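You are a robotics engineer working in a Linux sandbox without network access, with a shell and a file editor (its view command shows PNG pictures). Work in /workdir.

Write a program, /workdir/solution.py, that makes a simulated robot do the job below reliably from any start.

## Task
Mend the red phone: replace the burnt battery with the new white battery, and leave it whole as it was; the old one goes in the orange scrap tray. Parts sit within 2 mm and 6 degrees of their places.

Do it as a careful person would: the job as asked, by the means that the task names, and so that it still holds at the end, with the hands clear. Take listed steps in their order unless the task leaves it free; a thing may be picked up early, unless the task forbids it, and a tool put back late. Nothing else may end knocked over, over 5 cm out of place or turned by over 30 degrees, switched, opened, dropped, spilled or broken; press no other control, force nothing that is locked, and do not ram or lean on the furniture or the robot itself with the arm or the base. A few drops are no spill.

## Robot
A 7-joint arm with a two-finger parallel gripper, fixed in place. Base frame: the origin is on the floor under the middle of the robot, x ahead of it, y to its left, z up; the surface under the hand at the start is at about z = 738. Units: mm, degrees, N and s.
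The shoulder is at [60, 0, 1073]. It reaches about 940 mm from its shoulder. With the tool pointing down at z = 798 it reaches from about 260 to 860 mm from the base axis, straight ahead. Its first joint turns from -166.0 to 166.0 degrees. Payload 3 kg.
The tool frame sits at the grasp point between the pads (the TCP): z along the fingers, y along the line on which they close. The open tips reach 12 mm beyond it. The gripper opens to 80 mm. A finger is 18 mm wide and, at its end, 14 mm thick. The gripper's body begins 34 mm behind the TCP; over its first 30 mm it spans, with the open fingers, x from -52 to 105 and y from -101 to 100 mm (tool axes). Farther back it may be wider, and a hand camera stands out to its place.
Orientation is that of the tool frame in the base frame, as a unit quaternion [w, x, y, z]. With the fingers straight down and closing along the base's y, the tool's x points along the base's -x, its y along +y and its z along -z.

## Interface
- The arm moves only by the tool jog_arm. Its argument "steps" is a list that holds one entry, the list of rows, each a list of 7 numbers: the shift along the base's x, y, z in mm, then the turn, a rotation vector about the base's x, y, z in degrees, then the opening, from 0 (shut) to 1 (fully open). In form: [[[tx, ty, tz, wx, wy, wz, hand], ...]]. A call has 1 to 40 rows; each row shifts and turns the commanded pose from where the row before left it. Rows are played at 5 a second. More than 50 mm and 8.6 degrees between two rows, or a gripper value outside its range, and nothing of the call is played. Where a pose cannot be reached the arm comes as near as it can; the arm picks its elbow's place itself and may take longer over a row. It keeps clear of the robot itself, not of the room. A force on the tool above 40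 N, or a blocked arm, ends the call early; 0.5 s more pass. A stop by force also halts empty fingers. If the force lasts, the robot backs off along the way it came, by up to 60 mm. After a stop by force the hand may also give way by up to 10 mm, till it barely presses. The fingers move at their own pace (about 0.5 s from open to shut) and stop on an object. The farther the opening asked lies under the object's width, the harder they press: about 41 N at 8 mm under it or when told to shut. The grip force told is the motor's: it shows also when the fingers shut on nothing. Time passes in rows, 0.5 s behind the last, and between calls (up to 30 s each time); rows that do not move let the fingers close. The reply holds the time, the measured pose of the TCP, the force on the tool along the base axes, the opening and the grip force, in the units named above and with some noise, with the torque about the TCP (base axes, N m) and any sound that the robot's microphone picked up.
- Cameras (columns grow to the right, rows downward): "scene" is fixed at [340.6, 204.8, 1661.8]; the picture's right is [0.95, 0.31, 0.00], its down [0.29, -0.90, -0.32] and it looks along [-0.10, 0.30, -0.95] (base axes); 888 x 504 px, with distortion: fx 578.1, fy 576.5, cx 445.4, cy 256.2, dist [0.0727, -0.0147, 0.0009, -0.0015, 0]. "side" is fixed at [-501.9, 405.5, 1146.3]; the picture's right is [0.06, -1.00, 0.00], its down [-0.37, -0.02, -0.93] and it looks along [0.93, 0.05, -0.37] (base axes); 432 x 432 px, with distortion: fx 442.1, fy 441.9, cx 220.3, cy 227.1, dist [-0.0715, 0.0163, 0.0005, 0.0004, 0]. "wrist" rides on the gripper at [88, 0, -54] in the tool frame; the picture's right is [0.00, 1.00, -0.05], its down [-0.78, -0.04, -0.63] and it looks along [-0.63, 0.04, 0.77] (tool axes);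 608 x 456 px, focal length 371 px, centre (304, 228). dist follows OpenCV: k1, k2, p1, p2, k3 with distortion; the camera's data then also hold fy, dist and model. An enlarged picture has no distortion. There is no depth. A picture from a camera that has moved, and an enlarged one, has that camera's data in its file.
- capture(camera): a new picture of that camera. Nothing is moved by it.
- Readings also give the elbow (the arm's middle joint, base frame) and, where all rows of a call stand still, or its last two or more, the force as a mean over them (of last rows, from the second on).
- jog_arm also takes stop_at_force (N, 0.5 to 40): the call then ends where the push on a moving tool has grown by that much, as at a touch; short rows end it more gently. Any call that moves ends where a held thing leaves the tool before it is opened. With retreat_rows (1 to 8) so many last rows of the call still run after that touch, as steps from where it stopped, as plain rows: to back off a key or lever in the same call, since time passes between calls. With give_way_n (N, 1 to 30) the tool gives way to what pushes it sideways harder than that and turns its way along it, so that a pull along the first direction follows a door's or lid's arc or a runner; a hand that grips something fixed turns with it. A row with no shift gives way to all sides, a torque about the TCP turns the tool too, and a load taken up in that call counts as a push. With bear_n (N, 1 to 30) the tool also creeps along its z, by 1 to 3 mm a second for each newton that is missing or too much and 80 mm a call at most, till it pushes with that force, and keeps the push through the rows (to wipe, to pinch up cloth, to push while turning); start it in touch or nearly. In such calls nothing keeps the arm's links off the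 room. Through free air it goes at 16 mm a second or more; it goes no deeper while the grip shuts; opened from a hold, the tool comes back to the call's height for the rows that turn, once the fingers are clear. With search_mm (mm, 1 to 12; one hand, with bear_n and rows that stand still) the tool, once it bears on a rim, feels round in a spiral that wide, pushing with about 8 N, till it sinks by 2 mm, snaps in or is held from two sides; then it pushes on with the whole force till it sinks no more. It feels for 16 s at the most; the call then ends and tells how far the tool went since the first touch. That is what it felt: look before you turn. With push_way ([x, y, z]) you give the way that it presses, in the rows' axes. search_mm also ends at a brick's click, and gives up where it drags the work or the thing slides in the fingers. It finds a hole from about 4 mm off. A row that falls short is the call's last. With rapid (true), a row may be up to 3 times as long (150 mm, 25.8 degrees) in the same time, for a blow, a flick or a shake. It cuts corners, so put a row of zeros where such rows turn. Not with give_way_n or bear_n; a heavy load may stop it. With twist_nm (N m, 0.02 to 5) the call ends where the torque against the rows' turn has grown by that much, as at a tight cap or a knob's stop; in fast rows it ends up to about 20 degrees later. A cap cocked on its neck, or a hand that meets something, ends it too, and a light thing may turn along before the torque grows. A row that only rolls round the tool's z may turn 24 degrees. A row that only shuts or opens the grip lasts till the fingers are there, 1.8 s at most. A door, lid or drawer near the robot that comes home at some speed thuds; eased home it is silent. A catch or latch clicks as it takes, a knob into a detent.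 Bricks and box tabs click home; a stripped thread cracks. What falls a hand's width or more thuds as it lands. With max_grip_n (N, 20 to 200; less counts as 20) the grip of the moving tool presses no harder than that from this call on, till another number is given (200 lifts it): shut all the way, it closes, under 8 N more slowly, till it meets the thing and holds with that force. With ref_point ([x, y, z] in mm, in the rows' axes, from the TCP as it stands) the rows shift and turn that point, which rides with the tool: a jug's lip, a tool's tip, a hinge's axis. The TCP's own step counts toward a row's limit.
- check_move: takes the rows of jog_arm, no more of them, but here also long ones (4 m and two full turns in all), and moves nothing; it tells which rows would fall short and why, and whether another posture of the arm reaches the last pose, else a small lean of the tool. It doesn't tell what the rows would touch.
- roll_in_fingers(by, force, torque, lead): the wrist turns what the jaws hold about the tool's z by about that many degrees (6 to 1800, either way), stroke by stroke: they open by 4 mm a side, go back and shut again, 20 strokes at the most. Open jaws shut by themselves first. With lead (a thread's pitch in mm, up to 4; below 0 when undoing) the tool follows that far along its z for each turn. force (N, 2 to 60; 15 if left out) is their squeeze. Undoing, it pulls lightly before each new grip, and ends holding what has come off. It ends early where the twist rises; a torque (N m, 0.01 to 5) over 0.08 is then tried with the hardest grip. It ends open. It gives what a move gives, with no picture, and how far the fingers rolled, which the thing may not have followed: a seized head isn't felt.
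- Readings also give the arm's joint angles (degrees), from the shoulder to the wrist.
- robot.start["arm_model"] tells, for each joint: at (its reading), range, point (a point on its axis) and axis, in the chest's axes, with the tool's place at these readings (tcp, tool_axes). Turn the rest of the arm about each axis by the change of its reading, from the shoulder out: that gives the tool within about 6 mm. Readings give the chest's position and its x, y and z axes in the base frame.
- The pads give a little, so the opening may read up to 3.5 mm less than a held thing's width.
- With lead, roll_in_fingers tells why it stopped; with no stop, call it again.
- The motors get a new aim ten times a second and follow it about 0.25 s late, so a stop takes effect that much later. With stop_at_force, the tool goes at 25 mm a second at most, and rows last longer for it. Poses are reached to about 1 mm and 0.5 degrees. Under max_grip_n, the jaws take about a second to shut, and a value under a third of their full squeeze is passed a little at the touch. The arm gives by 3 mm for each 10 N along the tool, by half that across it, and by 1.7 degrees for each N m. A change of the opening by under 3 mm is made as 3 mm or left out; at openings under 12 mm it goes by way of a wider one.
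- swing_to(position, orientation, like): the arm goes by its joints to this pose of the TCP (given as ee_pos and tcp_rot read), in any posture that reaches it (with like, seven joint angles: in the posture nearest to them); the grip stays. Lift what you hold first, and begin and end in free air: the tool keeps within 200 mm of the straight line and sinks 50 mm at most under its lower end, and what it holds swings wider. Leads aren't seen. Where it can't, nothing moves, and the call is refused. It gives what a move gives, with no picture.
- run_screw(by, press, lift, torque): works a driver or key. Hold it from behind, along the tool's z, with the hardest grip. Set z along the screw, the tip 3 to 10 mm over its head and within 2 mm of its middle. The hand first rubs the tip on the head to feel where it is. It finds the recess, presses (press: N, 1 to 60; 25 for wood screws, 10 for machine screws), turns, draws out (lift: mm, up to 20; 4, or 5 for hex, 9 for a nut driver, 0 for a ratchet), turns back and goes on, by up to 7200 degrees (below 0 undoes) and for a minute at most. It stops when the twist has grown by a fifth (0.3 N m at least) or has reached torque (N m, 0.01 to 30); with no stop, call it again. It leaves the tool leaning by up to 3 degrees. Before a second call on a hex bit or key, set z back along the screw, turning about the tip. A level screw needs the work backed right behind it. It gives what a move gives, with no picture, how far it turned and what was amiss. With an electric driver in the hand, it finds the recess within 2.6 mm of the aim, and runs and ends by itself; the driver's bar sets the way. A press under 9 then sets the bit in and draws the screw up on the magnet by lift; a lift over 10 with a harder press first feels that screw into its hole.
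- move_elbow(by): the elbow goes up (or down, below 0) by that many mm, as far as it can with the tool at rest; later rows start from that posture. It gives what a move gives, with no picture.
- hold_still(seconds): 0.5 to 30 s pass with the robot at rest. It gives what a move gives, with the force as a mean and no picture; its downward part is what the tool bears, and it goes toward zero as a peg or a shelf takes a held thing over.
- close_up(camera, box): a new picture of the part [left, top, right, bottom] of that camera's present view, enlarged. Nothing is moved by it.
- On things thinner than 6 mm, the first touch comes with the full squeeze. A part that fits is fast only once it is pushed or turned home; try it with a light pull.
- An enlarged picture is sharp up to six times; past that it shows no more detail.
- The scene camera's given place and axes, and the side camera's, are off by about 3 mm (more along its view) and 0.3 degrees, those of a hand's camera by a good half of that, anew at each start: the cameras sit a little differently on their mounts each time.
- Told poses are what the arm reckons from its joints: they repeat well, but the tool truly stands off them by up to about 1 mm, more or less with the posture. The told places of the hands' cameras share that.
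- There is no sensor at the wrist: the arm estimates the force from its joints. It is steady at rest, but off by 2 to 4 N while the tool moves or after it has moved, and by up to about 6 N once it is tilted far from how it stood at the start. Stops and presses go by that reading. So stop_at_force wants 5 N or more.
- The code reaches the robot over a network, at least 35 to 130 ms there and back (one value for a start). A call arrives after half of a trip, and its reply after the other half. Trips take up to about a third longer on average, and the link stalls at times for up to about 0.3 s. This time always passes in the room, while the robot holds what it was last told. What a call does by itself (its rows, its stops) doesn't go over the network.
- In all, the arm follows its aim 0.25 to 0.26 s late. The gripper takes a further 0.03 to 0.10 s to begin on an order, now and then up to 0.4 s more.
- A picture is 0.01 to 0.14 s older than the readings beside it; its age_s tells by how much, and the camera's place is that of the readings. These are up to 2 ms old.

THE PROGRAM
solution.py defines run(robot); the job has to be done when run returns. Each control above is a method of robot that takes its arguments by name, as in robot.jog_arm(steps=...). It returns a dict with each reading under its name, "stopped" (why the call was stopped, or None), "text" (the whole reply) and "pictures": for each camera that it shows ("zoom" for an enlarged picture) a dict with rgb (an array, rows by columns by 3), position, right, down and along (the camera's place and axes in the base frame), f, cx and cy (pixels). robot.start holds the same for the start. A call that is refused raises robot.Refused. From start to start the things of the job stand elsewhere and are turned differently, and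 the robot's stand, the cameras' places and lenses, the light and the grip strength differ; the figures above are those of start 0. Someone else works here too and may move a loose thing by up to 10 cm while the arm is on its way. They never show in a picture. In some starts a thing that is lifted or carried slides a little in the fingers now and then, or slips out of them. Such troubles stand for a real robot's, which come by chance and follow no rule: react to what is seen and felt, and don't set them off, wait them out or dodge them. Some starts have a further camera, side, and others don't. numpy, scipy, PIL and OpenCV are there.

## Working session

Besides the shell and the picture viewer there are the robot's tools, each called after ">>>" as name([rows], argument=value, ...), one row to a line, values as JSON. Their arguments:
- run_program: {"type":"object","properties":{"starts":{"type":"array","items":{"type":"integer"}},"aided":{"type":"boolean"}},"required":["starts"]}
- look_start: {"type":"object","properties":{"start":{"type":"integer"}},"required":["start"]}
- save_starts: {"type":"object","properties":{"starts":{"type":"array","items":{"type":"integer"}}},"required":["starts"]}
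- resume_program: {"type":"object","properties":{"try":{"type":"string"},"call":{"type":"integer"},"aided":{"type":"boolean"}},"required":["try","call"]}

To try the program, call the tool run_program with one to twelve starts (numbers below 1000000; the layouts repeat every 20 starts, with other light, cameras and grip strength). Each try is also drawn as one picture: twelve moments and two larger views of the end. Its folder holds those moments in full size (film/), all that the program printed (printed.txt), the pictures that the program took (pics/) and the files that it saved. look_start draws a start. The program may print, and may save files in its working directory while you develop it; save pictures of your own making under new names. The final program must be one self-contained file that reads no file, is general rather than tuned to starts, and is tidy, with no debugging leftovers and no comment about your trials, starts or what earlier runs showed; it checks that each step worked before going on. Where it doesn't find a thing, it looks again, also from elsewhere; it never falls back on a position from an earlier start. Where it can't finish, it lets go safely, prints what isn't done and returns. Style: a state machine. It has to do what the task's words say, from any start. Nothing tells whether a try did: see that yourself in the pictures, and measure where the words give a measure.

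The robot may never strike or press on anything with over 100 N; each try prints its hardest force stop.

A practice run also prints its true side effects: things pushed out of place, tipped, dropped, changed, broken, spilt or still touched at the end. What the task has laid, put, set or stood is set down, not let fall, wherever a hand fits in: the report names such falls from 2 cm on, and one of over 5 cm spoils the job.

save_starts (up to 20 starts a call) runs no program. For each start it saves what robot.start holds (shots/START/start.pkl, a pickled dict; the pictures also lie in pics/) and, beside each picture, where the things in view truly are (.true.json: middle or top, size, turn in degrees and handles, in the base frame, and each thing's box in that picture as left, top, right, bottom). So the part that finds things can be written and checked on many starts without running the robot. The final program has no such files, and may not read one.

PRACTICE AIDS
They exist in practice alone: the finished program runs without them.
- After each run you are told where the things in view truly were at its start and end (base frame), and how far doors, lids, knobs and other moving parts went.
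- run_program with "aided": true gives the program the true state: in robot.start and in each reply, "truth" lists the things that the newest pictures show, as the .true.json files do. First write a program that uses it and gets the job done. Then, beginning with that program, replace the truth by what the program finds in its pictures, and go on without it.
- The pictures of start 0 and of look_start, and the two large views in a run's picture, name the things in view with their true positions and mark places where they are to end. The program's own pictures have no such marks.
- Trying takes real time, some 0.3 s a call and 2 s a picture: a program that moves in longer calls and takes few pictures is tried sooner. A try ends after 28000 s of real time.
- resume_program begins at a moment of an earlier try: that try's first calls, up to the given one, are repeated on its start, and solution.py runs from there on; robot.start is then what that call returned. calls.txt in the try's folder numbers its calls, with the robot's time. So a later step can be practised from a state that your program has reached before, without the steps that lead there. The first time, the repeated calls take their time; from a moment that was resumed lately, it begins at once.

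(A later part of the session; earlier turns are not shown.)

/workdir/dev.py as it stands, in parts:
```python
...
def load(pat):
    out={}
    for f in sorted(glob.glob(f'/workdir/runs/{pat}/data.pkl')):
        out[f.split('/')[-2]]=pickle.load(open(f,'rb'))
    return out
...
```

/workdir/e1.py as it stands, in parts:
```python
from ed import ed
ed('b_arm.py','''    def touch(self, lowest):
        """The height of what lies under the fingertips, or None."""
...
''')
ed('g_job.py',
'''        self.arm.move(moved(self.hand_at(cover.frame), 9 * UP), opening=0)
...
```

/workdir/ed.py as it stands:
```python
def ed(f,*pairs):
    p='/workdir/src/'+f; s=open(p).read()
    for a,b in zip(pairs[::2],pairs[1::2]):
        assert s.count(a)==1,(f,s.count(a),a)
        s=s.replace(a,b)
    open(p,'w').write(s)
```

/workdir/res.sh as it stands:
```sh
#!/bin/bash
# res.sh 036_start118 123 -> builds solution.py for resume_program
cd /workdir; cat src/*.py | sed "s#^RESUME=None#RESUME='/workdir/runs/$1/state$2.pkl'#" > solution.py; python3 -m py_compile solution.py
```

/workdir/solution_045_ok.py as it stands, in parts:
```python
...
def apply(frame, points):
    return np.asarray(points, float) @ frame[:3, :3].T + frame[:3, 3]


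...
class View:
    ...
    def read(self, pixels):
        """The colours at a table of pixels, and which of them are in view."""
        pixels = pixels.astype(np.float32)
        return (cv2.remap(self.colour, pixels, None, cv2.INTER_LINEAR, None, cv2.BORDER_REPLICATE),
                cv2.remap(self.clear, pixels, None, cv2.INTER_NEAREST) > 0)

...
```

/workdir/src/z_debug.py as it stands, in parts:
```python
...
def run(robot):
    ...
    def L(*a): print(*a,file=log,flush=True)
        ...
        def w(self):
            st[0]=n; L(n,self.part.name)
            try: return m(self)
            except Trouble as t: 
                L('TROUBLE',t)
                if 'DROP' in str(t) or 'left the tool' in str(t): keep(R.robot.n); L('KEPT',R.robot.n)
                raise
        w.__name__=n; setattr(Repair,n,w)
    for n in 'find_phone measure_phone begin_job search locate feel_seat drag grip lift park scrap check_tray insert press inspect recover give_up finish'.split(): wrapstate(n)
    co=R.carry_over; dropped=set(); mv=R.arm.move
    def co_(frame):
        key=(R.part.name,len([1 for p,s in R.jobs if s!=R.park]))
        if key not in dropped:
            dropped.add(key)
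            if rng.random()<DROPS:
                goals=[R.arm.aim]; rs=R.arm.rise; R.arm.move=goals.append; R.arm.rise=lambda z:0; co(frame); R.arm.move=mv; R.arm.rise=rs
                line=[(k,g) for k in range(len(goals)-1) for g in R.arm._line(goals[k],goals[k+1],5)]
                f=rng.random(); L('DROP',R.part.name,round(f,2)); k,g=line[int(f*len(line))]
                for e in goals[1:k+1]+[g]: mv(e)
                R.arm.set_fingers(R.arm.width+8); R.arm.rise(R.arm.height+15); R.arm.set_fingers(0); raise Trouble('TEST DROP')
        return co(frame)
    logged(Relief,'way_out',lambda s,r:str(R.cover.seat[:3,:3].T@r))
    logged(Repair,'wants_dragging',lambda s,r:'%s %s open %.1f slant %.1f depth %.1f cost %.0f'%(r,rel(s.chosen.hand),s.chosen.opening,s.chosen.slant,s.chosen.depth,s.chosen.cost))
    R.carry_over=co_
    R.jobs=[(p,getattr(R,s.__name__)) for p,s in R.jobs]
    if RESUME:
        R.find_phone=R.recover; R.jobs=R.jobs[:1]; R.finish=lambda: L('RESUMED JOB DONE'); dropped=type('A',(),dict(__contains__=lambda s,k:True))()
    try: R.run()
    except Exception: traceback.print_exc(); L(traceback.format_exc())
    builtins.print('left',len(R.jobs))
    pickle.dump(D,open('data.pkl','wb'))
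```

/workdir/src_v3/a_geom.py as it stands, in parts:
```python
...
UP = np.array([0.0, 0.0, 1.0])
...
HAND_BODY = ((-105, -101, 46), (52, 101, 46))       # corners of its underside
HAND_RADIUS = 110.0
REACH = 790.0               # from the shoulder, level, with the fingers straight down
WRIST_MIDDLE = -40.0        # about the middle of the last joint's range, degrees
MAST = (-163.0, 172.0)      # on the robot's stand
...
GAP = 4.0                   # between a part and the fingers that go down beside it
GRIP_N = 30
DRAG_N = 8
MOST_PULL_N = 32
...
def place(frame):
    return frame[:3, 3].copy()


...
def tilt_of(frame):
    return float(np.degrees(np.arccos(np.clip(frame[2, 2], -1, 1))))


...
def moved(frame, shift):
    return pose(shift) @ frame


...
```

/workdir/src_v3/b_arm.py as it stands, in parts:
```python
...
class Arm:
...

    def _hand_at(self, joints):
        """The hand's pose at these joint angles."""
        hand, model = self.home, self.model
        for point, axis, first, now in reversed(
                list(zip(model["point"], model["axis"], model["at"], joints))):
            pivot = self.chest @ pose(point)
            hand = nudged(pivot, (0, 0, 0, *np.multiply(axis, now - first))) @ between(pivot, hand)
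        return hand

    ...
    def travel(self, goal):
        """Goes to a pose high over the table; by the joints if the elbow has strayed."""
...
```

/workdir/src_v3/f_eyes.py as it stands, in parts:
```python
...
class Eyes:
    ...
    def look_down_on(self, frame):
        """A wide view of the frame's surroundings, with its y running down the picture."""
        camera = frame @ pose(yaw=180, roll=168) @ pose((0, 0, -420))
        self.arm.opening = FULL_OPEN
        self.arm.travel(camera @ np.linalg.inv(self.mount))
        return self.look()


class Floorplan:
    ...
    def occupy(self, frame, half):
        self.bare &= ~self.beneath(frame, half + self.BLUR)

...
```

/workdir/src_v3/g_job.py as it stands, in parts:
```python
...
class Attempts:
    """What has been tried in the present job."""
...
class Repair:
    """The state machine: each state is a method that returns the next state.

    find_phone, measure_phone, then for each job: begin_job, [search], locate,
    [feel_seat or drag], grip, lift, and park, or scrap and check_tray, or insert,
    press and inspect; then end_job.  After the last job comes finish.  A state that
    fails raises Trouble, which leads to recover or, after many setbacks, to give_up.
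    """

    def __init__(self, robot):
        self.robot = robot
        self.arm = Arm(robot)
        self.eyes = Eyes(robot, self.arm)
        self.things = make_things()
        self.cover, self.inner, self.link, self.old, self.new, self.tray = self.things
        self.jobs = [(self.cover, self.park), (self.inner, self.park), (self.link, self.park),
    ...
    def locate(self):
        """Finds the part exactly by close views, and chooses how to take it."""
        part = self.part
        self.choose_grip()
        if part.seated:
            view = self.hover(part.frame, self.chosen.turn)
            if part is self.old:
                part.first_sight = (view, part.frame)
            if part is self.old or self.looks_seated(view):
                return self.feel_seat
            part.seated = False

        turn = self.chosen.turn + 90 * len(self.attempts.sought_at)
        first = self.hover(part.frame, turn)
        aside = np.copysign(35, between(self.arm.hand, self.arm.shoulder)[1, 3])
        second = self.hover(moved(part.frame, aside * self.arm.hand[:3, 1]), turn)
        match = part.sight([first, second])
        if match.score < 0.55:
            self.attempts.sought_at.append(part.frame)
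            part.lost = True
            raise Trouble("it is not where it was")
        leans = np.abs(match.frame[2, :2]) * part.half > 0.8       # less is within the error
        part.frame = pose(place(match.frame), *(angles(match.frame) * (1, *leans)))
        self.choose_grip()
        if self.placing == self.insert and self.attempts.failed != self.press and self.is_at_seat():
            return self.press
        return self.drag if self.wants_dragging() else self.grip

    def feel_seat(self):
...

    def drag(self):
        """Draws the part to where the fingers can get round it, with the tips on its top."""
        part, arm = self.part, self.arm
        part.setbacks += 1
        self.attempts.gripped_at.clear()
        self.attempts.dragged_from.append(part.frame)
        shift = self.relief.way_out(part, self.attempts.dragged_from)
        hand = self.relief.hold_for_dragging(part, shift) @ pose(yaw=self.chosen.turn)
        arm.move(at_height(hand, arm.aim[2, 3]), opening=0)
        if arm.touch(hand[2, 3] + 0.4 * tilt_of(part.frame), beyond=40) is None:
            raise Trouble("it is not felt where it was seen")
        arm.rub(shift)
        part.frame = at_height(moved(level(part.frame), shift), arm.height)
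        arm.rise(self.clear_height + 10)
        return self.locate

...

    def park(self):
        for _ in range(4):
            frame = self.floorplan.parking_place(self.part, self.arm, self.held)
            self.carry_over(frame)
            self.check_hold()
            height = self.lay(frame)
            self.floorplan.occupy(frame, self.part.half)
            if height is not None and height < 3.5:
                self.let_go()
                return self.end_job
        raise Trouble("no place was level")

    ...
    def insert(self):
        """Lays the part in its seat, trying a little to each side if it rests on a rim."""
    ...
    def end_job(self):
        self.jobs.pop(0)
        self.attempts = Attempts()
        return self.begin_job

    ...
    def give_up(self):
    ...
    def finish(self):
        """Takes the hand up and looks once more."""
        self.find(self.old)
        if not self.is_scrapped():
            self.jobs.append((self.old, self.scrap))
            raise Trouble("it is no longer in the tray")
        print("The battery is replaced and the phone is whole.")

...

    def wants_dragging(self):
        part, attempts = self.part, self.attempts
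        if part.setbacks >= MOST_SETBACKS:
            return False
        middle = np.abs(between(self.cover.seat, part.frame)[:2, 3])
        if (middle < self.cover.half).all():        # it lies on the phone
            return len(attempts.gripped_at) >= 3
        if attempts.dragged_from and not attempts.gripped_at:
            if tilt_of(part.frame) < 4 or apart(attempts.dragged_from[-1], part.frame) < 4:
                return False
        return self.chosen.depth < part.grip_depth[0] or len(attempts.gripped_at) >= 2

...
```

```bash
cd /workdir && cat src/c_view.py src/d_fit.py src/e_things.py
```

```text
# ------------------------------------------------------------------ seeing

RED = np.array([1.0, -1.0, 0.0])        # weights on the logarithms of red, green and blue
WARM = np.array([1.0, 0.0, -1.0])
GREEN = np.array([-0.7, 1.0, -0.3])
BLUE = np.array([0.0, 0.0, 1.0])
LIGHT = np.array([0.34, 0.33, 0.33])
UNSEEN = 0.4                            # what a hidden border counts; a clear one counts 1


class View:
    """A picture with its camera; tells the colour seen at places in the room."""

    def __init__(self, picture):
        self.colour = np.log(picture["rgb"].astype(np.float32) + 12)
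        self.clear = np.ones(self.colour.shape[:2], np.uint8)
        self.camera = pose(picture["position"])
        self.camera[:3, :3] = np.transpose([picture[axis] for axis in ("right", "down", "along")])
        self.focal = np.array([picture["f"], picture.get("fy", picture["f"])])
        self.middle = np.array([picture["cx"], picture["cy"]]) - 0.5
        self.distortion = picture.get("dist", np.zeros(5))

    def project(self, points, camera=None):
        local = apply(np.linalg.inv(self.camera if camera is None else camera), points)
        flat = np.clip(local[..., :2] / np.maximum(local[..., 2:], 1), -1.2, 1.2)
        x, y = np.moveaxis(flat, -1, 0)
        k1, k2, p1, p2, k3 = self.distortion
        r2 = x * x + y * y
        gain = 1 + r2 * (k1 + r2 * (k2 + r2 * k3))
        bent = np.stack([x * gain + 2 * p1 * x * y + p2 * (r2 + 2 * x * x),
                         y * gain + 2 * p2 * x * y + p1 * (r2 + 2 * y * y)], -1)
        return bent * self.focal + self.middle

    def read(self, pixels):
        """The colours at a table of pixels, and which of them are in view."""
        pixels = pixels.astype(np.float32)
        return (cv2.remap(self.colour, pixels, None, cv2.INTER_LINEAR, None, cv2.BORDER_REPLICATE),
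                cv2.remap(self.clear, pixels, None, cv2.INTER_NEAREST) > 0)

    def plan(self, frame, half, step):
        """The frame's x-y plane as if seen from straight above."""
        return self.read(self.project(apply(frame, grid(half, step))))

    def slopes(self, frame, half, step):
        """Like plan, but how the red changes along x and y, which shadows hardly affect."""
        colour, seen = self.plan(frame, half, step)
        return np.dstack(np.gradient(cv2.GaussianBlur(colour[..., 0], None, 1.0))), seen

    def hide(self, points):
        """Leaves out the part of the picture that these points enclose."""
        hull = cv2.convexHull(np.round(self.project(points)).astype(np.int32))
        cv2.fillConvexPoly(self.clear, hull, 0)

    def hide_fingers(self, hand, width):
        tip = corners((-11, width / 2 - 1.5, -1.5), (11, width / 2 + 16, 22))
        shank = corners((-12, width / 2 + 2, 20), (12, width / 2 + 20, 20))
        root = corners((-14, width / 2, 48), (14, width / 2 + 30, 48))
        for side, points in product((-1, 1), (tip, np.vstack([shank, root]))):
            self.hide(apply(hand, points * (1, side, 1)))


@dataclass
class Patch:
    """A rounded rectangle or a disc on a thing's top that stands out by its colour."""
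    cue: np.ndarray             # weighted so that a clear contrast comes to 1
    half: tuple
    corner: float
    middle: tuple = (0.0, 0.0)
    wall: float = 0.0           # the depth of side walls of the same colour
    bold: bool = True           # whether it helps in a rough search

    def outline(self, per_side):
        """Points on the border and their outward normals, side after side."""
        along = np.tile(np.linspace(-1, 1, 2 * per_side + 1)[1::2], 4)
        turn = np.radians(np.repeat([0, 90, 180, 270], per_side))
        if self.corner >= max(self.half):
            turn += along * np.pi / 4
        normals = np.column_stack([np.cos(turn), np.sin(turn), 0 * turn])
        half = np.append(self.half, 0)
        sideways = np.cross(UP, normals) * along[:, None] * (half - self.corner)
        return np.append(self.middle, 0) + normals * half + sideways, normals

    def seen_outline(self, per_side, frame, scale, eye):
        """The outline as an eye sees it: at the foot of the walls that face the eye."""
        points, normals = self.outline(per_side)
        facing = ((apply(np.linalg.inv(frame), eye) - scale * points) * normals).sum(1) > 0
        return points - np.outer(facing * self.wall, UP), normals

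    def trace(self, view, camera, frame, scale, reach):
        """Finds the border within reach of where it should be.

        Gives the points that were found, their pixels, their normals in the
        picture, and how many points were in view.
        """
        points, normals = self.seen_outline(12, frame, scale, place(camera))
        middle, beside, outside = (view.project(apply(frame, scale * points + shift), camera)
                                   for shift in (0, np.cross(UP, normals), normals))
        along = (beside - middle) / (np.linalg.norm(beside - middle, axis=1)[:, None] + 1e-9)
        across = along[:, ::-1] * (-1, 1)
        window = np.clip(reach * ((outside - middle) * across).sum(1), 2, 60)[:, None]
        offsets = np.arange(-window.max() - 4, window.max() + 4, 0.25)
        lines = middle[:, None] + offsets[:, None] * across[:, None]
        colours, seen = zip(*(view.read(lines + shift * along[:, None]) for shift in range(-3, 4)))
        colours, seen = np.mean(colours, 0), np.all(seen, 0)

        # The strongest drop of the cue picks the edge; the colour's slope pins it down.
        drop = -18 * ndimage.gaussian_filter1d(colours @ self.cue, 5, order=1, mode="nearest")
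        rating = drop * seen * (1 - 0.5 * (offsets / window) ** 2) * (np.abs(offsets) <= window)
        best, each = rating.argmax(1), np.arange(len(points))
        slope = ndimage.gaussian_filter1d(np.exp(colours), 2, axis=1, order=1, mode="nearest")
        weight = np.maximum((slope * slope[each, best][:, None]).sum(2), 0) ** 2
        weight *= np.abs(offsets - offsets[best, None]) < 2.6
        pixels = middle + across * ((weight * offsets).sum(1) / (weight.sum(1) + 1e-9))[:, None]
        in_view = (seen | (np.abs(offsets) > 3)).all(1)
        good = in_view & (rating[each, best] > 0.3)
        return points[good], pixels[good], across[good], int(in_view.sum())


@dataclass
class Match:
    """Where a thing seems to be, and how well the pictures agree, from 0 to 1."""
    score: float
    frame: np.ndarray = None
    scale: float = 1.0
    camera_error: np.ndarray = None

    def __lt__(self, other):
        return self.score < other.score


# ------------------------------------------------------------------ things

@dataclass(eq=False)
class Thing:
    """A thing of the job: its shape and looks, and what is known of its whereabouts."""
    name: str
    size: tuple
    patches: list
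    in_phone: tuple = (0, 0, 0)     # its top's middle, from that of the back cover
    grips: tuple = (0,)             # where along it the fingers may take it, the best first
    grip_depth: tuple = (0, 0)      # how far below its top the tips reach: least and wanted
    snaps: bool = True
    ends_alike: bool = False
    scale: float = 1.0
    frame: np.ndarray = None        # where it was last seen or put
    seat: np.ndarray = None         # where it belongs in the phone
    seated: bool = False
    lost: bool = True
    setbacks: int = 0

    @property
    def measures(self):
        return self.scale * np.array(self.size)

    @property
    def half(self):
        return self.measures[:2] / 2

    def box(self, margin=0.0):
        length, width, thickness = self.measures
        return corners(np.array([-length / 2, -width / 2, -thickness]) - margin,
                       np.array([length / 2, width / 2, 0]) + margin)

    def _scores(self, view, around, half, step, slack, turns):
        """For each turn and each point of the grid, how well the patches show there."""
        patches = [patch for patch in self.patches if patch.bold]
        radius = max(np.hypot(*np.add(patch.half, np.abs(patch.middle))) for patch in patches)
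        margin = int((self.scale * radius + slack) / step) + 2
        rows, columns, _ = grid(half, step).shape
        colour, seen = view.plan(around, (np.array([columns, rows]) / 2 + margin) * step, step)
        colour = cv2.GaussianBlur(colour, None, max(0.7, 0.3 * slack / step))
        cues = [np.where(seen, colour @ patch.cue, np.nan).astype(np.float32) for patch in patches]

        def shifted(cue, point):
            left, top = np.round(point[:2] / step).astype(int) + margin
            return cue[top:top + rows, left:left + columns]

        scores = []
        for turn in turns:
            sides = []
            for patch, cue in zip(patches, cues):
                points, normals = (apply(pose(yaw=turn), each) for each in patch.outline(4))
                inward = min(slack, 0.7 * min(patch.half))
                contrast = np.array([shifted(cue, self.scale * point - inward * normal)
                                     - shifted(cue, self.scale * point + slack * normal)
                                     for point, normal in zip(points, normals)])
                contrast = np.nan_to_num(np.clip(contrast, -0.5, 1), nan=UNSEEN)
                sides.extend(contrast.reshape(4, 4, rows, columns).mean(1))
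            scores.append(0.75 * np.mean(sides, 0) + 0.25 * np.min(sides, 0))
        return np.array(scores)

    def spot(self, view, around, half, step, slack, turns, count=1):
        """The best rough matches in the x-y plane of a frame, the best first."""
        scores = self._scores(view, around, half, step, slack, turns)
        blur = (0.8, slack / step, slack / step)
        ranking = scores + ndimage.gaussian_filter(scores, blur, mode="nearest")
        points, found = grid(half, step), []
        for _ in range(count):
            turn, *cell = best = np.unravel_index(ranking.argmax(), ranking.shape)
            point = points[tuple(cell)]
            found.append(Match(float(scores[best]), around @ pose(point, turns[turn])))
            ranking[:, np.linalg.norm(points - point, axis=2) < 30] = -np.inf
        return found

    def fit(self, views, frame, play, reaches, scale_play=0.0, camera_play=(0,) * 6):
        """Fits the patches' borders to the views; each play tells how far a guess may be off."""
        plays = np.concatenate([play, [scale_play], camera_play])
        free = plays > 0

        def unpack(values):
            change = np.zeros(len(plays))
            change[free] = values * plays[free]
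            return nudged(frame, change[:6]), self.scale + change[6], change[7:]

        def misses(values, borders):
            now, scale, error = unpack(values)
            return np.concatenate([
                ((view.project(apply(now, scale * points), nudged(view.camera, error)) - pixels)
                 * across).sum(1) for view, (points, pixels, across, _) in borders])

        def residuals(values, borders, spread):
            miss = misses(values, borders)
            softened = 2 * spread * np.sign(miss) * np.sqrt(np.log1p((miss / spread) ** 2))
            return np.append(softened, values)

        solution = np.zeros(free.sum())
        for reach in reaches:
            guess, scale, error = unpack(solution)
            traced = [(view, patch.trace(view, nudged(view.camera, error), guess, scale, reach))
                      for view in views for patch in self.patches]
            solution = least_squares(residuals, solution, args=(traced, 0.7 * reach), max_nfev=30).x
        in_view = sum(border[3] for _, border in traced)
        agreeing = np.exp(-(misses(solution, traced) / 1.5) ** 2).sum()
        return Match(agreeing / max(in_view, 20), *unpack(solution))

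    def sight(self, views):
        """The best exact match near the last known frame, lying level or leaning."""
        def best_in(plane, turns):
            rough = self.spot(views[0], plane, (39, 39), 1.5, 3, turns)[0]
            if rough.score < 0.55:
                return Match(0.0)
            return self.fit(views, rough.frame, (5, 5, 6, 6, 6, 5), (5, 2.5, 1.5))

        all_turns = np.arange(-90, 90 if self.ends_alike else 270, 5)
        best = Match(0.0, self.frame)
        for (pitch, roll), lift in product(LEANS, (0, -6, 6, -12, 12, 20)):
            guess = pose(place(self.frame) + lift * UP, yaw_of(self.frame), pitch, roll)
            best = max(best, best_in(guess, all_turns))
            if best.score > 0.8:
                return best
        return max(best, *(best_in(best.frame, few) for few in all_turns.reshape(-1, 3)))


class Scorched(Thing):
    """A thing without clear borders, known by the pattern that its top once showed."""
    first_sight = None      # a view and the thing's frame in it

    @property
    def inside(self):
        return self.half - 3

    def _scores(self, view, around, half, step, slack, turns):
        first_view, first_frame = self.first_sight
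        pattern, _ = first_view.slopes(first_frame, self.inside, step)
        full_strength = np.square(pattern).sum()
        points, scores = grid(half, step), []
        for turn in turns:
            turned = apply(pose(yaw=-turn), points)[..., :2]
            extent = np.abs(turned).max((0, 1)) + self.inside + step
            slopes, _ = view.slopes(around @ pose(yaw=turn), extent, step)
            likeness = cv2.matchTemplate(slopes, pattern, cv2.TM_CCOEFF_NORMED)
            strength = cv2.matchTemplate(slopes, pattern, cv2.TM_CCOEFF) / full_strength
            cells = turned / step + np.array(likeness.shape[::-1]) // 2
            scores.append(cv2.remap(np.minimum(likeness, 3 * strength),
                                    cells.astype(np.float32), None, cv2.INTER_LINEAR))
        return np.array(scores)

    def spot(self, view, around, half, step, slack, turns, count=1):
        found = super().spot(view, around, half, step, slack, turns, count + 2)
        return sorted((self.fit([view], rough.frame, (3, 3, 0, 5, 5, 4)) for rough in found),
                      reverse=True)

    def fit(self, views, frame, play, reaches=()):
        first_view, first_frame = self.first_sight
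        pattern, known = first_view.slopes(first_frame, self.inside, 1.2)
        masks = [known & view.slopes(frame, self.inside, 1.2)[1] for view in views]
        if min(mask.mean() for mask in masks) < 0.4:
            return Match(0.0, frame)

        def likeness(values):
            now, total = nudged(frame, values * play), 0.0
            for view, mask in zip(views, masks):
                first, second = pattern[mask], view.slopes(now, self.inside, 1.2)[0][mask]
                norms = np.linalg.norm(first) * np.linalg.norm(second)
                total += float((first * second).sum() / (norms + 1e-6))
            return total / len(views)

        best = minimize(lambda values: values @ values - 400 * likeness(values), np.zeros(6),
                        method="Powell", options={"xtol": 0.02, "ftol": 1e-4}).x
        return Match(max(likeness(best), 0) ** 2, nudged(frame, best * play))


def make_things():
    """The measures are those of a phone 122 mm long; the true scale is measured."""
    cover = Thing("red back cover", (122, 56.2, 10.6), [
        Patch(RED / 0.3, (61, 28.15), 8, wall=10.6),
        Patch(-RED / 0.3, (6.1, 6.1), 6.1, (-48.6, 13.3)),                  # the lens ring
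    ], grips=(0, 20, -20, 38, -38), grip_depth=(5, 8.5))
    inner = Thing("black inner cover", (112, 47.6, 7.4), [
        Patch(-LIGHT / 0.25, (56, 23.8), 6, wall=7.4),
        Patch(WARM / 0.4, (20.1, 20.1), 20.1, (5.7, 0)),                    # the coil
        Patch(-WARM / 0.4, (8, 8), 8, (5.7, 0)),
    ], (0, 0, -1.4), grips=(0, 20, -20, 38, -38), grip_depth=(3.5, 6))
    link = Thing("orange ribbon link", (85.6, 13.4, 3.1), [
        Patch(WARM / 0.5, (36.1, 5.8), 1.5),
        Patch(-WARM / 0.4, (2.9, 5.7), 1, (-39, 0), bold=False),            # the plugs
        Patch(-WARM / 0.4, (2.9, 5.7), 1, (39, 0), bold=False),
    ], (3, 0, -3.2), grips=(39, -39, 44, -44, 48, -48), grip_depth=(1.4, 6), ends_alike=True)
    new = Thing("white battery", (55.4, 40.1, 5), [
        Patch(BLUE / 0.3, (24.3, 20.05), 2, (3.4, 0)),
        Patch(WARM / 0.5, (3.4, 20.05), 1.5, (-24.3, 0)),                   # the contact band
        Patch(LIGHT / 0.3, (27.7, 20.05), 2, wall=5, bold=False),
    ], (3, 0, -4.7), grips=(0, 10, -10, 20, -20), grip_depth=(2.5, 4.2), snaps=False)
    old = Scorched("burnt battery", new.size, [], new.in_phone, new.grips, new.grip_depth, False)
    tray = Thing("orange scrap tray", (124, 124, 28), [
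        Patch(WARM / 0.35, (62, 62), 14, wall=28),
    ])
    return cover, inner, link, old, new, tray
```

```bash
cd /workdir && cat > /tmp/a.py <<'EOF'
from dev import *
import glob, pickle
np.set_printoptions(precision=1,suppress=True,linewidth=200)
st=pickle.load(open('shots/0/start.pkl','rb'))
m=st['arm_model']; print(m)
rows=[]
for f in sorted(glob.glob('runs/04[046]_start*/data.pkl')+glob.glob('runs/038_start*/data.pkl')):
    D=pickle.load(open(f,'rb'))
    sh=np.array([60,0,1073.])
    out=[]
    for d in D:
        if d['cam']=='wrist' and d['hand'][2,3]>950 and d['bench'] is not None:
            P=apply(d['hand'],(0,0,225))
            out.append((round(np.linalg.norm(P-sh)), round(np.linalg.norm(d['hand'][:2,3]-sh[:2]))))
    low=[round(np.linalg.norm(apply(d['hand'],(0,0,225))-sh)) for d in D if d['hand'][2,3]<900]
    b=[d['bench'] for d in D if d['bench'] is not None][0]
    print(f.split('/')[1], int(f.split('start')[1].split('/')[0])%20, 'phone',round(np.linalg.norm(b[:2,3]-sh[:2])), 'first',out[0], 'max', max(out), 'low max', max(low))
EOF
python3 -c "exec(open('/tmp/a.py').read())"; grep -n "^ *370\|^370" runs/046_start168/calls.txt | cut -c1-300; cat dev.py | head -30
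```

```text
{'at': [70.61, -6.38, 17.44, 132.66, 2.33, 53.39, 86.54], 'range': [[-164.0, 164.0], [-99.0, 99.0], [-164.0, 164.0], [6.0, 174.0], [-164.0, 164.0], [-33.0, 179.0], [-209.0, 119.0]], 'point': [[60.0, 0.0, 0.0], [60.0, 0.0, 0.0], [48.3, -33.1, 314.0], [51.0, 48.9, 322.8], [69.2, 406.0, 160.3], [69.2, 406.0, 160.3], [74.5, 493.9, 53.4]], 'axis': [[0.0, 0.0, 1.0], [-0.9433, 0.332, 0.0], [-0.0369, -0.1047, 0.9938], [-0.9988, 0.0358, -0.0333], [0.0486, 0.8018, -0.5956], [-0.9982, 0.06, -0.0006], [0.0007, 0.0009, -1.0]], 'slides': [False, False, False, False, False, False, False], 'tcp': [74.6, 494.0, -46.6], 'tool_axes': [[-1.0, -0.0004, -0.0007], [-0.0004, 1.0, 0.0009], [0.0007, 0.0009, -1.0]]}
038_start124 4 phone 602 first (666, 549) max (667, 550) low max 705
038_start125 5 phone 630 first (679, 590) max (680, 590) low max 760
038_start126 6 phone 556 first (614, 500) max (615, 501) low max 685
038_start127 7 phone 532 first (593, 488) max (594, 489) low max 681
038_start128 8 phone 684 first (744, 626) max (745, 626) low max 742
038_start129 9 phone 680 first (745, 633) max (745, 633) low max 762
038_start130 10 phone 500 first (561, 456) max (563, 456) low max 639
038_start131 11 phone 603 first (668, 552) max (739, 633) low max 758
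038_start132 12 phone 528 first (589, 487) max (590, 488) low max 668
038_start133 13 phone 628 first (690, 573) max (691, 573) low max 732
038_start134 14 phone 573 first (644, 517) max (645, 518) low max 684
038_start135 15 phone 611 first (682, 571) max (750, 647) low max 758
040_start136 16 phone 509 first (569, 465) max (633, 544) low max 658
040_start137 17 phone 543 first (614, 492) max (615, 492) low max 567
040_start138 18 phone 620 first (683, 564) max (683, 565) low max 739
040_start139 19 phone 566 first (624, 523) max (680, 593) low max 717
040_start140 0 phone 597 first (655, 552) max (656, 552) low max 698
040_start141 1 phone 657 first (719, 620) max (781, 692) low max 807
040_start142 2 phone 572 first (636, 510) max (684, 568) low max 602
040_start143 3 phone 583 first (644, 545) max (709, 620) low max 740
044_start1 1 phone 657 first (719, 613) max (719, 614) low max 763
044_start144 4 phone 602 first (658, 548) max (714, 616) low max 708
044_start145 5 phone 631 first (684, 585) max (685, 585) low max 766
044_start146 6 phone 556 first (616, 511) max (617, 511) low max 700
044_start147 7 phone 532 first (594, 479) max (647, 543) low max 685
044_start148 8 phone 684 first (735, 644) max (735, 644) low max 736
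044_start149 9 phone 680 first (748, 626) max (748, 626) low max 761
044_start150 10 phone 500 first (571, 459) max (573, 460) low max 639
044_start151 11 phone 604 first (657, 563) max (658, 563) low max 749
044_start152 12 phone 527 first (589, 488) max (664, 580) low max 670
044_start153 13 phone 628 first (699, 574) max (700, 575) low max 730
044_start56 16 phone 509 first (570, 470) max (572, 471) low max 661
046_start164 4 phone 602 first (664, 559) max (723, 629) low max 705
046_start165 5 phone 631 first (700, 581) max (760, 651) low max 731
046_start166 6 phone 556 first (613, 513) max (613, 513) low max 713
046_start167 7 phone 532 first (598, 477) max (599, 477) low max 672
046_start168 8 phone 684 first (743, 627) max (745, 628) low max 740
046_start169 9 phone 680 first (734, 630) max (796, 705) low max 723
046_start170 10 phone 500 first (564, 444) max (630, 525) low max 654
046_start171 11 phone 603 first (665, 563) max (736, 643) low max 752
370:370 689.4 s jog_arm
import pickle,glob,sys,time
exec(''.join(open(f).read() for f in sorted(glob.glob('/workdir/src/[a-y]*.py'))))
np.set_printoptions(precision=1,suppress=True,linewidth=200)
def load(pat):
    out={}
    for f in sorted(glob.glob(f'/workdir/runs/{pat}/data.pkl')):
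        out[f.split('/')[-2]]=pickle.load(open(f,'rb'))
    return out
def TP(t): return pose(t['centre'][:2]+[t['foot_top_z'][1]],t['yaw'])
def V(d):
    v=View(d['pic']); v.hide_fingers(d['hand'],d['width']); return v
def bgr(c): return np.ascontiguousarray(np.clip(np.exp(c)-12,0,255).astype(np.uint8)[...,::-1])
def mont(ims,cols,w,out='/tmp/m.png',labels=None):
    L=[]
    for k,i in enumerate(ims):
        s=w/i.shape[1]; i=cv2.resize(i,(w,int(i.shape[0]*s)),interpolation=cv2.INTER_AREA if s<1 else cv2.INTER_CUBIC)
        if labels: cv2.putText(i,str(labels[k]),(3,14),0,.45,(0,255,255),1)
        L.append(i)
    h=max(i.shape[0] for i in L); L=[cv2.copyMakeBorder(i,0,h-i.shape[0],0,0,0) for i in L]
    while len(L)%cols: L.append(L[0]*0)
    cv2.imwrite(out,np.vstack([np.hstack(L[k:k+cols]) for k in range(0,len(L),cols)]))
def draw(v,patches,frame,scale,err=np.zeros(6),img=None,k=1,col=(0,255,255)):
    i=cv2.resize(bgr(v.colour),None,fx=k,fy=k,interpolation=cv2.INTER_CUBIC) if img is None else img
    cam=nudged(v.camera,err)
    for p in patches:
        pts,_=p.seen_outline(8,frame,scale,place(cam))
        for x,y in (v.project(apply(frame,scale*pts),cam)+.5)*k-.5: cv2.circle(i,(int(round(x)),int(round(y))),1,col,-1)
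    return i
def ruler(c,half,k=8,d=10):
    i=bgr(c); cx,cy=i.shape[1]//2,i.shape[0]//2
```

```bash
cd /workdir && rm -rf src_v4 && cp -r src src_v4 && cat > /tmp/a.py <<'EOF'
from ed import ed
ed('a_geom.py',
'''HAND_RADIUS = 110.0
''','''HAND_RADIUS = 110.0
HAND_LENGTH = 225.0         # from the wrist to the fingertips
''')
ed('b_arm.py',
'''    def _hand_at(self, joints):
''','''    def drawn_in(self, frame):
        """The hand's pose, brought so near to the shoulder that the arm need not stretch."""
        way = place(self.shoulder) - apply(frame, HAND_LENGTH * UP)
        return moved(frame, way * max(1 - (REACH - 15) / np.linalg.norm(way), 0))

    def _hand_at(self, joints):
''')
ed('f_eyes.py',
'''        self.arm.travel(camera @ np.linalg.inv(self.mount))
''','''        self.arm.travel(self.arm.drawn_in(camera @ np.linalg.inv(self.mount)))
''')
ed('g_job.py',
'''    find_phone, measure_phone, then for each job: begin_job, [search], locate,
    [feel_seat or drag], grip, lift, and park, or scrap and check_tray, or insert,
    press and inspect; then end_job.  After the last job comes finish.  A state that
    fails raises Trouble, which leads to recover or, after many setbacks, to give_up.
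''','''    find_phone, measure_phone, then for each job: begin_job, [search], locate,
    [feel_seat, make_room or drag], grip, lift, and park, or scrap and check_tray, or
    insert, press and inspect; then end_job.  After the last job comes finish.  A state
    that fails raises Trouble, which leads to recover or, after many setbacks, to give_up.
''',
'''        return self.drag if self.wants_dragging() else self.grip
''','''        return self.make_room if self.lies_badly() else self.grip
''',
'''    def drag(self):
        """Draws the part to where the fingers can get round it, with the tips on its top."""
        part, arm = self.part, self.arm
        part.setbacks += 1
''','''    def make_room(self):
        """Where dragging has not helped, a parked part that hems this one in is parked anew."""
        self.part.setbacks += 1
        neighbour = self.nearest_parked()
        if neighbour is None or not self.attempts.dragged_from or tilt_of(self.part.frame) > 4:
            return self.drag
        self.jobs.insert(0, (neighbour, self.park))
        self.attempts = Attempts()
        return self.begin_job

    def drag(self):
        """Draws the part to where the fingers can get round it, with the tips on its top."""
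        part, arm = self.part, self.arm
''',
'''    def park(self):
        for _ in range(4):
''','''    def park(self):
        next_part, _ = self.jobs[1]
        if not (next_part is self.part or next_part.seated or next_part.lost):
            self.floorplan.occupy(next_part.frame, next_part.half + ELBOW_ROOM)
        for _ in range(4):
''',
'''    def wants_dragging(self):
''','''    def nearest_parked(self):
        """The parked part that takes most of the room beside the present one, or None."""
        part, beneath = self.part, self.floorplan.beneath
        under, around = (beneath(part.frame, part.half + margin) for margin in (-2, ELBOW_ROOM))
        shares = {None: 0}
        for other in (self.cover, self.inner, self.link):
            if other is part or other.seated or other.lost or (other, self.park) in self.jobs:
                continue
            cells = beneath(other.frame, other.half)
            if not cells[under].any():
                shares[other] = cells[around].sum()
        return max(shares, key=shares.get)

    def lies_badly(self):
''')
ed('a_geom.py',
'''GRIP_N = 30
''','''ELBOW_ROOM = 28.0           # round a part that is hard to take
GRIP_N = 30
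''')
ed('z_debug.py',"'wants_dragging'","'lies_badly'","feel_seat drag grip","feel_seat make_room drag grip")
EOF
python3 -c "exec(open('/tmp/a.py').read())"; sed -i 's/ELBOW_ROOM = 28.0           #/CLEARING = 28.0             #/; s/ELBOW_ROOM/CLEARING/' src/*.py; grep -n CLEARING src/*.py; sed -i 's/wants_dragging/lies_badly/g' *.sh drops.py; ./res.sh 046_start169 223
```

```text
src/a_geom.py:49:CLEARING = 28.0             # round a part that is hard to take
src/g_job.py:249:            self.floorplan.occupy(next_part.frame, next_part.half + CLEARING)
src/g_job.py:502:        under, around = (beneath(part.frame, part.half + margin) for margin in (-2, CLEARING))
```

```bash
cd /workdir && cat > /tmp/a.py <<'EOF'
from ed import ed
ed('z_debug.py',"R.jobs=R.jobs[:1]; R.finish=lambda: L('RESUMED JOB DONE');","n0=len(R.jobs); ej=R.end_job; R.end_job=lambda: L('RESUMED JOB DONE') if len(R.jobs)==n0 else ej();")
EOF
python3 -c "exec(open('/tmp/a.py').read())"; ./res.sh 046_start169 223; grep -n "^RESUME\|^DROPS" solution.py
```

```text
1524:DROPS=1.0
1525:RESUME='/workdir/runs/046_start169/state223.pkl'
```

>>> resume_program(try="046_start169", call=223, aided=true)

```text
start 169: the program ran to its end; ended at 1092 s after 313 calls; force stops 0; side effects: ph back on the floor; picture: runs/047_start169/film.png
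truly, at the start (base frame, mm): white battery middle [132.0, 714.0, 751.0], turned 125.0 degrees; red back cover middle [296.0, 638.0, 768.0], turned -44.0 degrees; scrap top [434.0, 524.0, 742.0], turned -37.0 degrees
truly, at the end (base frame, mm): white battery middle [300.0, 521.0, 740.0], turned -45.0 degrees; orange ribbon link middle [168.0, 681.0, 743.0], turned 46.0 degrees; black inner cover middle [348.0, 427.0, 742.0], turned -59.0 degrees; red back cover middle [-30.0, 381.0, 3.0], turned 84.0 degrees; burnt battery middle [408.0, 528.0, 744.0], turned -35.0 degrees; scrap top [434.0, 524.0, 742.0], turned -37.0 degrees; orange scrap tray middle [434.0, 524.0, 753.0], turned -37.0 degrees; leaflet middle [500.0, 824.0, 869.0], turned -43.0 degrees; green parts mat middle [169.0, 768.0, 743.0], turned -31.0 degrees
left 5
```

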